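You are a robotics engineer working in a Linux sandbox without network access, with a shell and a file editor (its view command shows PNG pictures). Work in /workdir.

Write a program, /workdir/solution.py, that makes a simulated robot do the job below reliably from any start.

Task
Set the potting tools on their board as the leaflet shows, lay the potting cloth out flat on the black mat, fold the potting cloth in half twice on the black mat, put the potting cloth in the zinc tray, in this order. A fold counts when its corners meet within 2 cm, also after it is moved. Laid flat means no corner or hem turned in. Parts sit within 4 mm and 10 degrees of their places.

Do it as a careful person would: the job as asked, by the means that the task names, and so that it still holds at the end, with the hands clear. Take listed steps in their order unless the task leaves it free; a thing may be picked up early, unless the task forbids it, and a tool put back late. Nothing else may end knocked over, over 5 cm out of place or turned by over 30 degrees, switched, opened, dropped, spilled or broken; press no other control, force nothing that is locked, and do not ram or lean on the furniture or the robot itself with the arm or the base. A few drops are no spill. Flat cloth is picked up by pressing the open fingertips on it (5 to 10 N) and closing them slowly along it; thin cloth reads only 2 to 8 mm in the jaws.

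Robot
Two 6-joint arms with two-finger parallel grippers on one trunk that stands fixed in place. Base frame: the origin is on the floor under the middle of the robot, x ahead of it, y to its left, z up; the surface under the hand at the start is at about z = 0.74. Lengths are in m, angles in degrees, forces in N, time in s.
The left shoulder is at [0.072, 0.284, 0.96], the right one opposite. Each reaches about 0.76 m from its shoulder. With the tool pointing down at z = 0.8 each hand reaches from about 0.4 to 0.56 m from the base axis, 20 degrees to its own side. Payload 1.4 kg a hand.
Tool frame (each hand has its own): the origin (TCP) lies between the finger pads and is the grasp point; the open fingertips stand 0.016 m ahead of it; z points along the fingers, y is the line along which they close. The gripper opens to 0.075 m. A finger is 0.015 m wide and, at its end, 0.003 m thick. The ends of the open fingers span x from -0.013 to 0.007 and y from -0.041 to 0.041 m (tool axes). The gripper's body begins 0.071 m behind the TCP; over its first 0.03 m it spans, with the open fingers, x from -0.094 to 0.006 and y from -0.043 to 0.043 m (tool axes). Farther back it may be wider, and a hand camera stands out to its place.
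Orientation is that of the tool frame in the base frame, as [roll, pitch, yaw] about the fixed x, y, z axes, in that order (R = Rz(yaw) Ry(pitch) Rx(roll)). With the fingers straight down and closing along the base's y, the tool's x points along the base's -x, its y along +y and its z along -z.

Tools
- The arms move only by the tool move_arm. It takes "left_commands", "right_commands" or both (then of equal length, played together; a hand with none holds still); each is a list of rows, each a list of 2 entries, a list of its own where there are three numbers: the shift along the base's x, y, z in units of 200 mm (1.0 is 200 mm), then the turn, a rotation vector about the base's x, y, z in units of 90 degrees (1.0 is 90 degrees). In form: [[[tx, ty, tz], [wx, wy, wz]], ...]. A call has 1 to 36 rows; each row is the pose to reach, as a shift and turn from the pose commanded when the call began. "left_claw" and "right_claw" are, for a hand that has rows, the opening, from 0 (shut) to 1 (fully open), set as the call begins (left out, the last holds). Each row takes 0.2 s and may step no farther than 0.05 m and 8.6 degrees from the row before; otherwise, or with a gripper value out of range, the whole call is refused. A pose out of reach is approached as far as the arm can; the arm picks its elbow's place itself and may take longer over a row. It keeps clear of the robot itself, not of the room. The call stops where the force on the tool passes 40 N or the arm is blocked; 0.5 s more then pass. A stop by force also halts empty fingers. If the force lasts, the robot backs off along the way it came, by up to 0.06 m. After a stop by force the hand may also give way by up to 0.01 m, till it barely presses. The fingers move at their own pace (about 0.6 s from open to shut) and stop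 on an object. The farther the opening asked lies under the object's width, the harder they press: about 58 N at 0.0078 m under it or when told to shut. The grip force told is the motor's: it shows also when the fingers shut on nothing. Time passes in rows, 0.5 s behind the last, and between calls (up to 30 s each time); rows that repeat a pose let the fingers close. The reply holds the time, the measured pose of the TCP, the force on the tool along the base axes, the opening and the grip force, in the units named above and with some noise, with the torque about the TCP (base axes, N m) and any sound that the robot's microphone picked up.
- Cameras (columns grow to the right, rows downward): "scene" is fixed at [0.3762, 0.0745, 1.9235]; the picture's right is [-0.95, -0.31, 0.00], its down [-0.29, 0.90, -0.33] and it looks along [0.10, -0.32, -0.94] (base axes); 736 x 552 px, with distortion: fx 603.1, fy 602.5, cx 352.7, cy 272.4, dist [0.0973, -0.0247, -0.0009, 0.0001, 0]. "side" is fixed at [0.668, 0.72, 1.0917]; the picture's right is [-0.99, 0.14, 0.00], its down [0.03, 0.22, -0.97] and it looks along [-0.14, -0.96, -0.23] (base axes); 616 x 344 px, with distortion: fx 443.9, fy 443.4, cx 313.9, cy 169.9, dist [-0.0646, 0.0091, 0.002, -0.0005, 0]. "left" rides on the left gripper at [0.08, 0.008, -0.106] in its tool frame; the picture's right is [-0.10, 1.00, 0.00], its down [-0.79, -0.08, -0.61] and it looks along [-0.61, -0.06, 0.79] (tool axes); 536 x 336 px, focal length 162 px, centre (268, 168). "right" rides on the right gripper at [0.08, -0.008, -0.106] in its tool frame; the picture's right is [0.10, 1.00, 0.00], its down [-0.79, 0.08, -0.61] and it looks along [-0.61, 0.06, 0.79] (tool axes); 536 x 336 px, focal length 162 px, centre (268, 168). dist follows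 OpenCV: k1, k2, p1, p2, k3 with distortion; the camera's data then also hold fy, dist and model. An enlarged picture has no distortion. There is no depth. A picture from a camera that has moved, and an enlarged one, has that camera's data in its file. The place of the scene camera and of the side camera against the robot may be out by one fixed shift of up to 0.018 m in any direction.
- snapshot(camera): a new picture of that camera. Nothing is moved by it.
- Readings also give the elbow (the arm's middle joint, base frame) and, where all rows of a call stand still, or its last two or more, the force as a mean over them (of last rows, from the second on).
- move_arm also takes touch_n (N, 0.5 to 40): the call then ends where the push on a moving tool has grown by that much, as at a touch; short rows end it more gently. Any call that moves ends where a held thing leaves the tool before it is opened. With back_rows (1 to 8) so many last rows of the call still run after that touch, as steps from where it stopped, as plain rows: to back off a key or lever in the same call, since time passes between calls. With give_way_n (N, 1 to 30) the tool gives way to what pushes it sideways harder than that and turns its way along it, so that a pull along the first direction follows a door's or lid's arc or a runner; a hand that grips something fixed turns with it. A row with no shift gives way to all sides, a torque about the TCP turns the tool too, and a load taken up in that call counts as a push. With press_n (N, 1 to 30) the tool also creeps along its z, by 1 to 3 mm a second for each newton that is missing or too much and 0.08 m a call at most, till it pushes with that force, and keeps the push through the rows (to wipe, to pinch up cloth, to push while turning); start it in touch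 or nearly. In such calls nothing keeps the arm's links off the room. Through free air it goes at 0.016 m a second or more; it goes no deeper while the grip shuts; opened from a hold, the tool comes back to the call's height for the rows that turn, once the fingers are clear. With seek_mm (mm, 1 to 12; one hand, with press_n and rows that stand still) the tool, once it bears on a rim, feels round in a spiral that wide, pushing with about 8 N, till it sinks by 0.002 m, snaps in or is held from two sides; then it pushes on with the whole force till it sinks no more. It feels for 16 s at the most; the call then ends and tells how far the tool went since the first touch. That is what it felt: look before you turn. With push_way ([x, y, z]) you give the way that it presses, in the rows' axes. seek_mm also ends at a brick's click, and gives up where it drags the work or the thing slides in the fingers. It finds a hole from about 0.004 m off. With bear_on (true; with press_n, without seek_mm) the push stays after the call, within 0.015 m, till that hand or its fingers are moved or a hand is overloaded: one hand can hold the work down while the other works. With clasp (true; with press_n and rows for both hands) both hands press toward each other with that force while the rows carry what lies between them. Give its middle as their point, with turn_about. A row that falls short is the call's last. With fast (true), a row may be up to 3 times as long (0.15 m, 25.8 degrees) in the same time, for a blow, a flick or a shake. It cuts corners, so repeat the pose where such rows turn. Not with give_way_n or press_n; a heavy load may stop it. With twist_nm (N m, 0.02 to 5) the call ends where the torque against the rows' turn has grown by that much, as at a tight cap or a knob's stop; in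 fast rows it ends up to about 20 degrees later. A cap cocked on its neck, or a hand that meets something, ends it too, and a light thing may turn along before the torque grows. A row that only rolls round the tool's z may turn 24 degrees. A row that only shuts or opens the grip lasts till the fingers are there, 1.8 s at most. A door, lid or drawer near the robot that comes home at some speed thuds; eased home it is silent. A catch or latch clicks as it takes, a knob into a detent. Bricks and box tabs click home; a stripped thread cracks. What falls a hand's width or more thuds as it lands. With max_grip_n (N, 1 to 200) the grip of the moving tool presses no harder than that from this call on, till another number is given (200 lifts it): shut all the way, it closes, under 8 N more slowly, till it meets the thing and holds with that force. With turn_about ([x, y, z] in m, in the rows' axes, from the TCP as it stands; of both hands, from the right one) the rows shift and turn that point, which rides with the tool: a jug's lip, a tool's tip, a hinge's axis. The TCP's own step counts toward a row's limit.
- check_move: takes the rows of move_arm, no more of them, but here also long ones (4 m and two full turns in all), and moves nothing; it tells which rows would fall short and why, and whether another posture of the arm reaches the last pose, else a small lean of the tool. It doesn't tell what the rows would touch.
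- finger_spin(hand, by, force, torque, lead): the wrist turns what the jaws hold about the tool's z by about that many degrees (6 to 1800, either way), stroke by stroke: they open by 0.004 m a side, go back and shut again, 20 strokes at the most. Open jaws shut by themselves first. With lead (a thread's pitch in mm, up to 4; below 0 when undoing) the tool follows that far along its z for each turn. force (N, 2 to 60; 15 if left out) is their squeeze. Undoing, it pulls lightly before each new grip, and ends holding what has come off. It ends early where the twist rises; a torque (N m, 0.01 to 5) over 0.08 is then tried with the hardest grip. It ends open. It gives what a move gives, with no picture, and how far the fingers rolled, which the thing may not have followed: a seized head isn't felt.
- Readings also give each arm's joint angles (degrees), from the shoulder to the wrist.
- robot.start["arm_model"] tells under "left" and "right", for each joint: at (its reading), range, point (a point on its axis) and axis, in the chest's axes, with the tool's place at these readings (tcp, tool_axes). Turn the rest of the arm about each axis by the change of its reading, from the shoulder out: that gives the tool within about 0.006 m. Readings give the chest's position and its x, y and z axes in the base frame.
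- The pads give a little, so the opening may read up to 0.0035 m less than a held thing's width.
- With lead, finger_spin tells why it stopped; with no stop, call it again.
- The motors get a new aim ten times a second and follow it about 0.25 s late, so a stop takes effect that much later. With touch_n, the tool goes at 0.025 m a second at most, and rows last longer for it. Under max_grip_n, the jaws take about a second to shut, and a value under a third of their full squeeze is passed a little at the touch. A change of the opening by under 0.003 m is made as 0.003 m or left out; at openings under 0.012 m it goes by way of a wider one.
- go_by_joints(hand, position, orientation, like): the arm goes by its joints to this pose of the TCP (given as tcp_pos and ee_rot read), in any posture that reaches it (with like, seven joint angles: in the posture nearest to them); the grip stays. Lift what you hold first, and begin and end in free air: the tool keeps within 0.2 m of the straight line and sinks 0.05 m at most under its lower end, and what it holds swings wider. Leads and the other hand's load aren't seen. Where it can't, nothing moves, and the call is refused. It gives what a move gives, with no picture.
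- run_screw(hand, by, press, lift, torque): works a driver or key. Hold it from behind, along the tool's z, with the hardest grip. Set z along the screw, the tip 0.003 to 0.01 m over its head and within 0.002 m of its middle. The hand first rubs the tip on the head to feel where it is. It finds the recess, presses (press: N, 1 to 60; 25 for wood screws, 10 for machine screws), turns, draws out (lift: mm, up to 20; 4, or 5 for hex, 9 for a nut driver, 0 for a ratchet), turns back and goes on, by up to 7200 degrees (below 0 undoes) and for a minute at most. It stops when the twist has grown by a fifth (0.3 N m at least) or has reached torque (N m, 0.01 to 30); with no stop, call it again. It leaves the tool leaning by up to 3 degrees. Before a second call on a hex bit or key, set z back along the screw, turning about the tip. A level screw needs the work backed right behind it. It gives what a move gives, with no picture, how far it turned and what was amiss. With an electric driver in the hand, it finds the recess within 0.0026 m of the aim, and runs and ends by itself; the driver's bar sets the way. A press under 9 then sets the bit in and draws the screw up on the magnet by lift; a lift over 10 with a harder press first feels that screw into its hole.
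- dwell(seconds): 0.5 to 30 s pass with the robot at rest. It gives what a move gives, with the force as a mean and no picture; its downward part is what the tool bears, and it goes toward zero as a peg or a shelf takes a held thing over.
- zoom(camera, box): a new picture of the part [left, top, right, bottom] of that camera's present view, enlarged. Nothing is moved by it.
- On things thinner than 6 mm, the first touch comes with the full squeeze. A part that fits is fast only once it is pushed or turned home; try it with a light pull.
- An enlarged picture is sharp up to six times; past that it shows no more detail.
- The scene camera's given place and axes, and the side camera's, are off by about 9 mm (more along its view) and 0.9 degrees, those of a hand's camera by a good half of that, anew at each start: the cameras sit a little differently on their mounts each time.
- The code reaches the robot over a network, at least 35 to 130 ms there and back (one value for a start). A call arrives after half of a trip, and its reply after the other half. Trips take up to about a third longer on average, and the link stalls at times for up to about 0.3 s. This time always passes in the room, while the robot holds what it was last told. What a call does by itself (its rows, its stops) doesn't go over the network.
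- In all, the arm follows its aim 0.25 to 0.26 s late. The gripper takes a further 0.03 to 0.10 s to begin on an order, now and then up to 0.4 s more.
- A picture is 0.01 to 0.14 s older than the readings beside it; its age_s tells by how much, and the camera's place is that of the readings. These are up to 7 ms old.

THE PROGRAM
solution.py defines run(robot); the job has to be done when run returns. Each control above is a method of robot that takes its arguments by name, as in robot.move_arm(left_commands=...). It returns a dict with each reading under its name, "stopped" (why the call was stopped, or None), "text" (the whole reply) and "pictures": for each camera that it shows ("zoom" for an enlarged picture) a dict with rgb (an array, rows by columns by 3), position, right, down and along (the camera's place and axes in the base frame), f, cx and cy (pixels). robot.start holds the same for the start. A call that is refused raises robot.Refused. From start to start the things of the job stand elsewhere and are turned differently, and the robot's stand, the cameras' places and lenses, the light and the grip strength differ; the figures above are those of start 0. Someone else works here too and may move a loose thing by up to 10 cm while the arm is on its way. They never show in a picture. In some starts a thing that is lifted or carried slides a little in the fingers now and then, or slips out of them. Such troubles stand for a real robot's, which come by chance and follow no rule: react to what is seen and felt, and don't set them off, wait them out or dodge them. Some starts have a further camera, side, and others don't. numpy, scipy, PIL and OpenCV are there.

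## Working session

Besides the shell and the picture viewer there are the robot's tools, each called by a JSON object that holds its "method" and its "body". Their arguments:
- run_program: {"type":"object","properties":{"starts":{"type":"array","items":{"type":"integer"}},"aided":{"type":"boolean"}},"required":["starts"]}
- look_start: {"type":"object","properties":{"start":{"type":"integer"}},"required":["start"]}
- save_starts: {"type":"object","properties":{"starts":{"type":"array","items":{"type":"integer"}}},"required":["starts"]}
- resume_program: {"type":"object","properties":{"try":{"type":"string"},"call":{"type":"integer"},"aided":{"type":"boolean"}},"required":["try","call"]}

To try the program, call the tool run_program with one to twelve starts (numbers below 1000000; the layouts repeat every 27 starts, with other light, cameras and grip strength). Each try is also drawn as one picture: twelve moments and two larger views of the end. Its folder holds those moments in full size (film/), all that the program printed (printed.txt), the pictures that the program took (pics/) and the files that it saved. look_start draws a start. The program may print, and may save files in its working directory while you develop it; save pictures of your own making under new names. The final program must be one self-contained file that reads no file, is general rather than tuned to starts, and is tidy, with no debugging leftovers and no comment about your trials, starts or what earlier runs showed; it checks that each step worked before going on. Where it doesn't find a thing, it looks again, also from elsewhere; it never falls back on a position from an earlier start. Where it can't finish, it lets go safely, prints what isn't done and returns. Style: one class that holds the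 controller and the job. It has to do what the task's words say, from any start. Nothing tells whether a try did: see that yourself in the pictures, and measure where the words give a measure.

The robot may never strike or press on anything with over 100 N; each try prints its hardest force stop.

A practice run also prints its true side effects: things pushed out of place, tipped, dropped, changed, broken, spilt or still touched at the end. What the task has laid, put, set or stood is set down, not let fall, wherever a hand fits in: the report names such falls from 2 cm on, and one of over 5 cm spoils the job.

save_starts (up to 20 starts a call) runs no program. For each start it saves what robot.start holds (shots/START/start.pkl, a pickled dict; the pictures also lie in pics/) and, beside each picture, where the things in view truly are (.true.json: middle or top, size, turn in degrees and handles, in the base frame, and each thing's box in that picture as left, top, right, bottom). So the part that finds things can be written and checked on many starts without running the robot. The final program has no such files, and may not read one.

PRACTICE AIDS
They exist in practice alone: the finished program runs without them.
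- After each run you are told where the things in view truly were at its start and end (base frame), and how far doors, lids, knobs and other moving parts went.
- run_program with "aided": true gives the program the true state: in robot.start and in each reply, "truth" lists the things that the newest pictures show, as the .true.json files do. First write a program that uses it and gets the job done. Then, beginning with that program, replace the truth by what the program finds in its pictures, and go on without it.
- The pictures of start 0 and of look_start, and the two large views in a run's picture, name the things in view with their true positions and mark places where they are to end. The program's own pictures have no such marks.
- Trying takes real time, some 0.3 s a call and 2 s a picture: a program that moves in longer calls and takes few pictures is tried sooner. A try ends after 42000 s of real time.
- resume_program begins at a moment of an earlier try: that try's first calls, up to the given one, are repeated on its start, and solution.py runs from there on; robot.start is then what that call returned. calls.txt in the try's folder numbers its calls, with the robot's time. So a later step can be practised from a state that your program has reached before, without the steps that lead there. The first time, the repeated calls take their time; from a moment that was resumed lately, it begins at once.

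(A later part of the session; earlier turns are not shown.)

```bash
cd /workdir && wc -l src/*.py && cat src/q_fold.py
```

```text
   198 src/a_geom.py
   256 src/b_vision.py
   114 src/c_body.py
   100 src/d_space.py
   266 src/e_cloth_vision.py
   341 src/f_items.py
   295 src/g_arms.py
   187 src/h_plan.py
   525 src/k_items.py
   211 src/m_room.py
   533 src/p_cloth.py
   363 src/q_fold.py
    61 src/r_job.py
     5 src/z_run.py
  3455 total

    # ------------------------------------------------------------ folding

    def footprint_costs(self, ground, middles, u, half):
        """How unfit the mat is for a rectangle of cloth at these middles, with its first half size along u."""
        shape = box_grid((0, 0), half, 0.02)[:, :2] @ np.array([u, across(u)])
        return map_value(ground, ground.cost, np.asarray(middles)[..., None, :] + shape).mean(-1)

    def crease_grips(self, view, corners, sides, insets):
        """The ways for two hands to pinch a crease that runs from the middle of one of these sides to the opposite one."""
        halves, grips = (corners + np.roll(corners, -1, 0)) / 2, []
        for k in sides:
            u = unit(halves[k] - halves[k - 2])
            left, right = inset_point(view, halves[k], -u, insets[k]), inset_point(view, halves[k - 2], u, insets[k - 2])
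            poses, cost = self.pinch_pair({"left": left, "right": right}, dict.fromkeys(HANDS, heading(across(u))), FOLD_GAP)
            grips.append(NS(u=u, middle=(left + right) / 2, reach=norm(left - right) / 2, poses=poses, cost=cost, inner={}))
        return [grip for grip in grips if grip.cost < 50]

    def first_grips(self, view):
        return self.crease_grips(view, hem_corners(view), range(4), [HEM_INSET] * 4)

    def strip_grips(self, view, strip):
        """The ways to pinch the strip across its middle, each with the inner pinch that the hand at the open edge makes first."""
        grips, rest = self.crease_grips(view, strip.corners, (0, 2), (HEM_INSET, 0.0, RIDGE_INSET, 0.0)), RIDGE_INSET - OPEN_INSET
        for grip in grips:
            hand = min(HANDS, key=lambda h: SIDE[h] * grip.u @ strip.facing)
            grip.inner, grip.middle, grip.reach = {hand: grip.poses[hand]}, grip.middle + SIDE[hand] * grip.u * rest / 2, grip.reach + rest / 2
            T, cost = self.pinch_options(hand, grip.middle + SIDE[hand] * grip.u * grip.reach, heading(across(grip.u)), RIDGE_GAP, 0.0)
            cost += (50 * (T[:, :3, 1] @ grip.poses[hand][:3, 1] < 0)
                     + 2 * crowding(self.arms_apart({hand: T, OTHER[hand]: grip.poses[OTHER[hand]][None]}, FOLD_GAP)))
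            grip.poses[hand], grip.cost = T[cost.argmin()], 0.3 * grip.cost + cost.min()
        return [grip for grip in grips if grip.cost < 50]

    def fold_places(self, grips, run, sequel):
        """Where cloth that hangs from its crease may be laid after such a run, best first; sequel(way) rates the way that the crease comes to face."""
        ground, middles, places = self.ground_costs(), box_grid(self.mat[:2, 3], (0.14, 0.14), 0.014)[:, :2], []
        for grip, side in itertools.product(grips, (1, -1)):
            way, width = side * across(grip.u), grip.reach + HEM_INSET + 0.01
            cost = (grip.cost + sequel(way) + 8 * self.footprint_costs(ground, middles, grip.u, (width, HALF_SIDE / 2 + 0.015))
                    + 0.15 * self.footprint_costs(ground, middles - way * (run - 0.1), grip.u, (width, 0.02)) + np.linalg.norm(middles - grip.middle, axis=1))
            for h in HANDS:
                end = middles + SIDE[h] * grip.u * grip.reach + way * (HALF_SIDE / 2 - RIDGE)
                last, first = (np.linalg.norm(p - SHOULDER[h][:2], axis=1) for p in (end, end - way * (run - 0.02)))
                cost = cost + (8 * np.maximum(last - 0.5, 0) + 8 * np.maximum(first - 0.6, 0) + 8 * np.maximum(0.26 - np.minimum(last, first), 0)
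                               + 15 * np.maximum(0.06 - map_value(ground, ground.room, end), 0))
            places += [NS(cost=float(cost[k]), grip=grip, way=way, middle=middles[k]) for k in np.argsort(cost)[[0, 8, 30, 80]]]
        return sorted(places, key=lambda place: place.cost)

    def plan_folds(self, grips, route, sequel, closed=(0, 0)):
        """Ways to lift the cloth by its crease and lay it down along a route, with its closed edge the higher one; best first."""
        found, (backs, heights, tilts, slants) = [], np.array([(0, HALF_SIDE + 0.032, 0, 0), *route]).T
        for place in self.fold_places(grips, backs[1], sequel):
            grip = place.grip
            middles = np.c_[place.middle + np.outer(HALF_SIDE / 2 - RIDGE - backs, place.way), MAT_Z + heights]
            middles[0, :2] = grip.middle
            arms = grip.reach * np.c_[np.outer(np.cos(slants), grip.u), np.sin(slants) * np.sign(grip.u @ closed)]
            turns = [turn(tilt * lift_to(across(place.way), 0.0)) for tilt in tilts]
            place.plans, effort = self.plan_routes(grip.poses, {h: middles + SIDE[h] * arms for h in HANDS},
                                                   {h: [R @ grip.poses[h][:3, :3] for R in turns] for h in HANDS}, creased=True)
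            place.parts = (grip.cost, place.cost, effort)  # DEV
            place.cost += 0.2 * effort
            found += [place] if effort < 50 else []
            if len(found) == 6:
                break
        return sorted(found, key=lambda place: place.cost)

    def to_tray(self):
        return unit(self.tray[:2, 3] - self.mat[:2, 3])

    def hover_for(self, grip):
        for hand, T in grip.poses.items():
            if norm(self.where(hand) - shifted(T, 0.06 * UP)) > 0.1:
                self.travel(hand, shifted(T, 0.06 * UP), FOLD_GAP, still=2)

    def corner_rise(self, corners, k):
        """How high a corner stands: seen at a slant from the nearer hand, it juts out over the hem that runs across the view."""
        hand = min(HANDS, key=lambda h: norm(self.tip(h)[:2] - corners[k]))
        sight = lift_to(corners[k], MAT_Z) - (self.where(hand) @ MOUNT[hand])[:3, 3]
        hem, out = sorted((unit(corners[k] - corners[k - i]) for i in (1, 3)), key=lambda u: u @ sight[:2])
        near = self.look_at_cloth(hand, corners[k] - 0.04 * hem - 0.015 * out, 0.08)
        if near is None:
            return 0.0
        along, beyond = np.array([-hem, out]) @ (near.outline[plan_sample(near, near.unknown, near.outline[None])[0] == 0] - corners[k]).T
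        tip, rest = along < 0.035, (along > 0.045) & (beyond > -0.03)
        dev_near(self, near, None, corners[k])  # DEV
        if min(tip.sum(), rest.sum()) < 10:
            return 0.0
        return (beyond[tip].max() - np.median(beyond[rest])) / max(out @ sight[:2] / -sight[2] - 0.4, 0.4)

    def first_folds(self, view):
        """Ways to make the first fold, best first. A corner that stands up is best put in the lower layer, where it is held down."""
        corners, grips = hem_corners(view), self.first_grips(view)
        self.hover_for(min(grips, key=lambda grip: grip.cost))
        rises = np.array([self.corner_rise(corners, k) for k in range(4)])
        dev_rises(self, corners, rises)  # DEV
        return self.plan_folds(grips, FIRST_FOLD, lambda way: 150 * np.clip(rises - 0.007, 0, 0.02) @ ((corners - view.middle) @ way < 0)
                               - 0.2 * way @ self.to_tray())

    def second_folds(self, view, strip):
        return self.plan_folds(self.strip_grips(view, strip), SECOND_FOLD,
                               lambda way: 0.5 * way[0] - 0.3 * unit(way + strip.facing) @ self.to_tray(), strip.facing)

    def strip_places(self, middles, yaws, margin):
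        """The best few of these middles for the strip's second fold, for each of the ways that it may face; with their costs."""
        ground, places = self.ground_costs(), []
        reach = np.max([np.linalg.norm(middles - SHOULDER[h][:2], axis=1) for h in HANDS], 0)
        for facing in map(direction, yaws):
            cost = (6 * self.footprint_costs(ground, middles, facing, (HALF_SIDE / 2 + 0.01, HALF_SIDE + 0.01))
                    - 0.3 * facing @ self.to_tray() + 1.5 * facing[0] ** 2 + 5 * np.maximum(reach - 0.46, 0))
            for k in np.argsort(cost)[:25:8]:
                points = middles[k] + np.outer([HALF_SIDE / 2 - HEM_INSET, RIDGE_INSET - HALF_SIDE / 2 + margin], facing)
                grip = 0.6 * min(self.pinch_pair(dict(zip(HANDS, points[::s])), dict.fromkeys(HANDS, heading(across(facing))), FOLD_GAP)[1] for s in (1, -1))
                places.append(NS(cost=cost[k] + grip, middle=middles[k], yaw=heading(facing), grip=grip))
        return sorted(places, key=lambda place: place.cost)

    def steer_strip(self, strip, places):
        """Draws the strip by a corner, as the first of the strokes that bring it at the least cost to a good one of these places."""
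        ground, counts = self.ground_costs(), (17, 17, 49)
        origin, steps = np.r_[self.mat[:2, 3] - 0.16, heading(strip.facing) - 2.4], np.array([0.02, 0.02, 0.1])
        states = np.vstack([origin + steps * np.indices(counts).reshape(3, -1).T, [*strip.middle, heading(strip.facing)]])
        points = placed(np.array([flat_pose(x, y, 0.0, yaw) for x, y, yaw in states]), box_grid((0, 0), (HALF_SIDE / 2, HALF_SIDE), 0.06))
        lying = 0.1 * map_value(ground, ground.cost, points).mean(1) + 2.5 * np.maximum(0.02 - map_value(ground, ground.free, points).min(1), 0)
        amiss = np.min([0.15 * place.cost + 2 * np.maximum(np.abs(wrap(states[:, 2] - place.yaw)) - 0.05, 0)
                        + 4 * np.maximum(np.linalg.norm(states[:, :2] - place.middle, axis=1) - 0.02, 0)
                        for place in places if place.cost < places[0].cost + 0.5], 0)
        *tips, after = strip_pulls(states)
        reach = np.min([np.max([np.linalg.norm(p[..., :2] - SHOULDER[h][:2], axis=2) for p in tips], 0) for h in HANDS], 0)
        effort = 0.04 + np.interp(reach, [0.58, 0.62, 0.64], [0, 0.03, 3])
        effort += sum(map_value(ground, 3 * np.maximum(0.03 - ground.room, 0) + 0.03 * ground.cost, p) for p in tips)
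        cells, value = np.moveaxis((after - origin) / steps, 2, 0), lying + amiss
        for _ in range(7):
            ratings = effort + ndimage.map_coordinates(value[:-1].reshape(counts), cells, order=1, mode="nearest")
            value = lying + np.minimum(amiss, ratings.min(1))
        return any(self.draw_cloth(tips[0][-1, k, :2], (tips[1] - tips[0])[-1, k, :2]) for k in np.argsort(ratings[-1])[:25])

    def arrange_strip(self, closed):
        """Turns and straightens the strip until both hands can take it across its middle; gives the view and the strip, or None."""
        places = self.strip_places(box_grid(self.mat[:2, 3], (0.14, 0.14), 0.014)[:, :2], heading(closed) + np.radians(range(-120, 121, 10)), 0.004)
        for attempt in range(16):
            view = self.cloth_in_sight()
            strip = view and oblong(view, closed)
            if not strip or not 0.4 < view.share < 0.56:
                return None
            closed, short = strip.facing, CLOTH_SIDE + 0.003 - strip.sides[[0, 2]]
            here, best = self.strip_places(strip.middle[None], [heading(closed)], 0.0)[0], places[0]
            flaw = max(*short, *strip.ragged[[0, 2]], 0.7 * strip.skew)
            dev_strip(self, view, strip, flaw, here, best)  # DEV
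            if attempt == 15 and flaw < 0.02:
                return view, strip
            if flaw < 0.035 and (here.grip > best.grip + 1.2 or here.cost > best.cost + 0.7 + 0.03 * attempt ** 2):
                self.steer_strip(strip, places)
            elif flaw > 0.008 + 0.0004 * attempt:
                k = 2 * int(short.argmax())
                ends = sorted(((k, k + 1), (k + 1, k)), key=lambda e: (strip.corners[e[0]] - strip.corners[e[1]]) @ (strip.middle - best.middle))
                any(self.draw_cloth(strip.corners[i] + 0.04 * unit(strip.middle - strip.corners[i]) + 0.01 * unit(strip.corners[3 - i] - strip.corners[i]),
                                    (0.015 + flaw) * unit(strip.corners[i] - strip.corners[other])) for i, other in ends)
            else:
                return view, strip
        return None

    def grip_ridge(self, hand, T):
        """Brings the parted fingers, clear of the mat, to a pose astride a ridge of cloth and shuts them; tells whether they hold two layers."""
        self.follow({hand: [shifted(T, 0.001 * UP)]}, 0.015)
        self.settle(hand, T, 0.002, 2)
        self.work_jaws([hand], 0, 2, max_grip_n=25)
        log('   ridge', hand, self.gap(hand))  # DEV
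        return self.gap(hand) > TWO_LAYERS

    def pinch_strip(self, poses, inner):
        """Takes both layers of the strip. Only a pinch at its closed edge raises both, so the other hand follows that ridge outward."""
        (hand, T), = inner.items()
        first = OTHER[hand]
        if not self.pinch({first: poses[first]}, FOLD_GAP, 0.03, 0.003):
            return False
        self.follow({hand: [shifted(T, 0.045 * UP)]}, claws={hand: RIDGE_GAP})
        self.settle(hand, shifted(T, 0.045 * UP), 0.002, 2)
        if not self.grip_ridge(hand, shifted(T, 0.005 * UP)):
            lifted = self.where(first)
            self.follow({first: [lifted, shifted(lifted, 0.025 * UP)], hand: [shifted(T, 0.005 * UP)] * 2}, 0.01, claws={hand: RIDGE_GAP})
            self.grip_ridge(hand, shifted(T, 0.003 * UP))
            self.follow({first: [lifted]}, 0.015)
        if self.gap(hand) < TWO_LAYERS:
            return False
        self.follow({hand: [shifted(T, 0.03 * UP), shifted(T, 0.01 * UP)]}, 0.015)
        self.work_jaws([hand], 0.022)
        return self.grip_ridge(hand, shifted(poses[hand], 0.007 * UP))

    def aim_fold(self, view, places):
        """Takes the hands over the crease for the first passable place and aims them by their own cameras; gives that place, or None."""
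        for place in places:
            grip = place.grip
            self.hover_for(grip)
            if self.passable({h: [T, *place.plans[h]] for h, T in grip.poses.items()}):
                dev_place(self, place)  # DEV
                shifts = {h: self.cloth_shift(h, view, apply(T, FINGERTIP)[:2]) for h, T in grip.poses.items()}
                if any(shift is None for shift in shifts.values()):
                    break
                grip.poses = {h: shifted(T, lift_to(shifts[h], 0.0)) for h, T in grip.poses.items()}
                grip.inner = {h: shifted(T, lift_to(sum(shifts.values()) / 2, 0.0)) for h, T in grip.inner.items()}
                return place
        return None

    def fold(self, place):
        """Pinches the crease with both hands, lifts the cloth and lays it at a place; tells whether they held it all the way."""
        grip = place.grip
        held = self.pinch_strip(grip.poses, grip.inner) if grip.inner else self.pinch(grip.poses, FOLD_GAP, 0.012, 0.003)
        dev_ridge(self, None, place, None)  # DEV
        if not held or max(map(self.gap, HANDS)) > WAD:
            self.let_go(HANDS, FOLD_GAP)
            return False
        held = not self.follow(place.plans, 0.03, free=False) and all(map(self.holds_cloth, HANDS))
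        dev_laid(self)  # DEV
        self.release_crease(HANDS)
        return held

    def release_crease(self, hands):
        """Opens a little and draws the fingers back off the crease."""
        if max(self.tip(h)[2] for h in hands) > MAT_Z + 0.03:
            return self.put_down()
        self.work_jaws(hands, 0.016)
        back = {h: shifted(self.where(h), 0.004 * UP - 0.035 * self.where(h)[:3, 2]) for h in hands}
        return self.follow({h: [T, shifted(T, 0.05 * UP)] for h, T in back.items()}, 0.02, still=0)

    def fold_once(self):
        """Lays the cloth out flat and folds it in half; gives the way that the crease faces, or None."""
        for _ in range(4):
            view = self.lay_flat()
            if view is None:
                break
            dev_stage(self, 'flat')  # DEV
            place = self.aim_fold(view, self.first_folds(view))
            if place and self.fold(place):
                return place.way
        return None

    def fold_again(self, closed):
        """Folds the strip, whose crease faces this way, in half; gives the ways that both creases face, or None.

        A pinch that fails has shifted one layer on the other, so there is no second one."""
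        dev_stage(self, 'fold1', closed)  # DEV
        for _ in range(3):
            view, strip = self.arrange_strip(closed) or (None, None)
            if strip is None:
                break
            dev_stage(self, 'strip', strip.facing)  # DEV
            closed, place = strip.facing, self.aim_fold(view, self.second_folds(view, strip))
            if place:
                return (closed, place.way) if self.fold(place) else None
        return None

    # ------------------------------------------------------------ taking the folded cloth to the tray

    def aim_packet(self, creases):
        """Turns the folded cloth until its closed corner points at the tray; gives how it lies then, or None if it is not folded."""
        for attempt in range(5):
            packet = folded_packet(self.cloth_in_sight(), creases)
            if packet is None:
                break
            swing = wrap(heading(self.tray[:2, 3] - packet.middle) - heading(sum(packet.creases)))
            dev_packet(self, packet.view, packet, swing)  # DEV
            if abs(swing) < 0.3 or attempt == 4:
                break
            swing = next((s for s in np.clip(swing, -1.4, 1.4) * np.array([1, 0.6, 0.3]) if self.draw_cloth(packet.middle, np.zeros(2), s, WIDE_GAP)), 0.0)
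            creases = turned(packet.creases, 0.55 * swing)
        return packet

    def plan_tow(self, point, inward, by):
        """How one hand, tilted toward the folded cloth, takes its crease at a point and tows it, low, over the rim into the tray.

        Where the tray is far off, the hand turns on the way and keeps to the tray's near side."""
        best = NS(cost=math.inf)
        for swing, tilt, hand in itertools.product((0.0, 0.3, -0.3, 0.6, -0.6), (0.7, 0.45, 0.15), HANDS):
            end = point + by - 0.05 * abs(swing) * unit(point + by - SHOULDER[hand][:2])
            route = [*lift_to([point + 0.04 * unit(by), end - 0.03 * unit(by)], MAT_Z + TOW_HEIGHT), lift_to(end, TRAY_Z + 0.009)]
            poses, costs = self.pinch_options(hand, point, heading(inward), TOW_GAP, 0.0, [pose(p=0.03 * UP - 0.03 * tilt * inward)],
                                              MAT_Z + 0.005 + 0.01 * tilt, tilt * np.cross(inward, UP))
            costs += 6 * abs(swing) + 7 * (0.7 - tilt) + 50 * (lowest(poses, TOW_GAP, 0.025) < MAT_Z + 0.006)
            for half in np.split(np.arange(len(poses)), 2):
                k = half[costs[half].argmin()]
                if costs[k] < min(best.cost, 50):
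                    axes = [turn(s * swing * UP) @ poses[k, :3, :3] for s in (0, 1, 1)]
                    plans, cost = self.plan_routes({hand: poses[k]}, {hand: route}, {hand: axes}, creased=True)
                    if cost < 50 and costs[k] + 0.2 * cost < best.cost:
                        best = NS(cost=costs[k] + 0.2 * cost, hand=hand, pose=poses[k], plans=plans, run=0.025 * tilt, swing=swing)
        return best

    def scoop(self, hand, T, inward, run):
        """Slides the parted fingers this far inward round a crease and shuts them: higher if they stick on the mat, deeper if they miss a layer."""
        for depth in (0.0, 0.005):
            goal = shifted(T, depth * (inward - 0.4 * UP))
            before = shifted(goal, -run * inward)
            self.work_jaws([hand], TOW_GAP)
            for station, step in ((shifted(before, 0.025 * UP), 0.02), (before, 0.012), (goal, 0.008)):
                self.follow({hand: [station]}, step)
                self.settle(hand, station, 0.002, 2)
            self.work_jaws([hand], 0, 2, max_grip_n=25)
            if self.gap(hand) > WAD:
                self.settle(hand, shifted(goal, 0.003 * UP), 0.001, 2)
                self.work_jaws([hand], 0, 2, max_grip_n=25)
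            log('   tow grip', self.gap(hand), np.round((self.tip(hand) - apply(goal, FINGERTIP)) * 1e3, 1)); dev_scoop(self, hand)  # DEV
            if self.gap(hand) > 0.004:
                break

    def tow(self, packet, aside, attempt):
        """Takes the folded cloth this far from its closed corner and tows it into the tray; gives the ways that its creases face then, or None.

        The first attempts leave off sooner where the hand's camera or the jaws raise a doubt."""
        k = int((packet.corners[1] - packet.corners[0]) @ packet.creases[0] > 0)
        apex, along, back = packet.corners[k], packet.corners[1 - k] - packet.corners[k], packet.corners[3 - k] - packet.corners[k]
        point = apex + unit(back) * np.clip(norm(back) - HALF_SIDE + RIDGE - 0.008, 0.004, 0.012) + aside * unit(along)
        by, inward = self.tray[:2, 3] - packet.middle, lift_to(unit(across(along) * (across(along) @ back)), 0.0)
        plan = self.plan_tow(point, inward, by + 0.015 * unit(by))
        log('   tow', plan.cost, plan.cost < 50 and (plan.hand, plan.run), 'size', packet.sides)  # DEV
        if plan.cost >= 50:
            self.draw_cloth(apex + 0.07 * unit(packet.middle - apex), 0.09 * unit(unit(by) * (norm(by) > 0.4) + 0.5 * unit(-apex)), gap=RIDGE_GAP)
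            return None
        hand = plan.hand
        self.travel(hand, shifted(plan.pose, 0.05 * UP), RIDGE_GAP, still=2)
        shift = self.cloth_shift(hand, packet.view, point)
        if shift is None and attempt == 0:
            return None
        self.scoop(hand, plan.pose if shift is None else shifted(plan.pose, lift_to(shift / 2, 0.0)), inward, plan.run)
        if not (TWO_LAYERS if attempt < 4 else ONE_LAYER) < self.gap(hand) < WAD:
            self.let_go([hand], RIDGE_GAP)
            return None
        self.follow(plan.plans, 0.025, free=False)
        dev_laid(self)  # DEV
        held = self.holds_cloth(hand)
        self.release_crease([hand])
        return turned(packet.creases, plan.swing * held)

    def settle_in_tray(self, creases):
        """Slides the folded cloth off the tray's rim, square into its middle; gives how it lies once it is inside, or None."""
        for attempt in range(4):
            self.park()
            self.track_furniture(self.picture("scene"))
            packet = folded_packet(self.look_at_cloth("scene", self.tray[:2, 3], 0.3), creases)
            if packet is None:
                break
            margin = (TRAY_HALF - np.abs(apply(inverse(self.tray), lift_to(packet.view.outline, TRAY_Z))[:, :2])).min()
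            dev_tray(self, packet, margin)  # DEV
            if margin > (0.026, 0.016, 0.008, 0.004)[attempt]:
                return packet
            if attempt == 3 or norm(packet.middle - self.tray[:2, 3]) > 0.11:
                break
            swing = 0.8 * ((heading(self.tray[:, 0]) - heading(packet.facing) + math.pi / 4) % (math.pi / 2) - math.pi / 4)
            self.draw_cloth(packet.middle, self.tray[:2, 3] - packet.middle, swing, WIDE_GAP, TRAY_Z + 0.002)
            creases = turned(packet.creases, 0.55 * swing)
        return None

    def stow_cloth(self, creases, slip):
        """Brings the folded cloth, whose creases face these ways, into the tray; tells whether it lies there with no more slip than this."""
        dev_stage(self, 'fold2', creases)  # DEV
        if dev_redo(self): return False  # DEV
        for attempt, aside in enumerate((0.03, 0.03, 0.03, 0.045, 0.06, 0.03, 0.045)):
            packet = self.aim_packet(creases)
            if packet is None or (attempt == 0 and packet.slip > slip):
                break
            creases = self.tow(packet, aside, attempt)
            stowed, creases = creases and self.settle_in_tray(creases), creases or packet.creases
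            if stowed:
                return stowed.slip <= slip
        return False
```

```bash
cd /workdir && cat src/r_job.py && cat exp/p1.py && cat mk.sh fin.sh
```

```text
    # ------------------------------------------------------------ the job

    def take_bearings(self):
        """Finds mat, board and tray, with the arms farther back if they hide them, and measures the arms against them; tells whether it could."""
        for parking, least in zip(PARKINGS[[0, 2, 3, 2, 0]], (0.75, 0.7, 0.6, 0.4, 0.4)):
            self.parking = dict.fromkeys(HANDS, parking)
            self.park()
            if self.survey(self.picture("scene"), least):
                self.parking = dict.fromkeys(HANDS, PARKED)
                self.park()
                self.calibrate()
                self.review()
                return True
        return False

    def fill_board(self):
        self.clear_board()
        return self.set_tools()

    def put_cloth_away(self):
        """Lays the cloth out, folds it twice and puts it in the tray; it begins anew where a step has not worked."""
        self.clear_tray()
        dev_stage(self, 'items')  # DEV
        for slip in (0.0115, 0.013, 0.014, 0.015, 0.016):
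            closed = self.fold_once()
            creases = None if closed is None else self.fold_again(closed)
            if creases is not None and self.stow_cloth(creases, slip):
                return True
        return False

    def leave_off(self):
        """Sets down what the hands hold, opens them and takes them clear."""
        self.put_down()
        for hand in HANDS:
            if self.reading[hand + "_grip_force"] > 3 and self.gap(hand) > 0.03:
                self.carry({hand: [lift_to(self.tip(hand), MAT_Z + 0.035)]}, free=False)
                self.let_go([hand], FULL_GAP)
        self.park()

    def attempt(self, step):
        """Takes a step and tells whether it worked; after a refused call or a picture that makes no sense it is begun anew."""
        for count in range(3):
            try:
                if count:
                    self.leave_off()
                return step()
            except (self.robot.Refused, ValueError, IndexError, cv2.error) as trouble:
                print("Interrupted:", trouble)
                log('INTERRUPTED', traceback.format_exc()[-900:])  # DEV
        return False

    def perform(self):
        """Takes the steps in their order until one fails; gives those that are not done."""
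        steps = {"finding mat, board and tray": self.take_bearings, "setting the tools on their board": self.fill_board,
                 "laying out and folding the cloth and putting it in the tray": self.put_cloth_away}
        undone = list(itertools.dropwhile(lambda name: self.attempt(steps[name]), steps))
        if self.homes and not self.attempt(self.return_furniture):
            undone.append("putting board and tray back in their places")
        self.attempt(self.leave_off)
        return undone
_stage=dev_stage
def dev_stage(j,name,arg=None):
    _stage(j,name,arg)
    if name=='items' and not hasattr(j,'t_items'): j.t_items=j.reading['clock'];j.robot._cap[0]=max(min(j.t_items+1700,2550),j.t_items+1200)
    if name=='fold1' and not getattr(j,'once',0): j.once=1;j.robot._cap[0]=max(j.robot._cap[0],j.reading['clock']+550)
def may_redo(j): return not hasattr(j,'redone') and j.robot._cap[0]-j.reading['clock']>600
def dev_redo(j):
    if may_redo(j) and int(j.reading['clock']*10)%4==0 and abs(wrap(4*heading(j.mat[:,0])))<1.5: j.redone=1;log('FORCED REDO from mat');return True
_stow=PottingJob.stow_cloth
def stow(j,*a):
    r=_stow(j,*a);log('STOWED',r,pairs(j))
    if r and may_redo(j): j.redone=1;log('FORCED REDO from tray');return False
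    return r
PottingJob.stow_cloth=stow
_attempt=PottingJob.attempt
def attempt(j,step):
    for _ in range(3):
        try: return _attempt(j,step)
        except TimeoutError: raise
        except Exception: log('BUG',traceback.format_exc()[-900:]);j.leave_off()
PottingJob.attempt=attempt
def run(robot):
    j=PottingJob(Counted(robot));j.keep=0;j.robot._cap[0]=1500
    log('UNDONE',guarded(j.perform));guarded(dev_done,j)
#!/bin/bash
cd /workdir; cat src/[a-y]_*.py exp/devhead.py $(for n in "$@"; do echo exp/$n.py; done) > solution.py
#!/bin/bash
cd /workdir; cat src/[a-z]_*.py | grep -v '# DEV$' > ${1:-solution.py}; python names.py ${1:-solution.py} x | grep -v "unused local"
```

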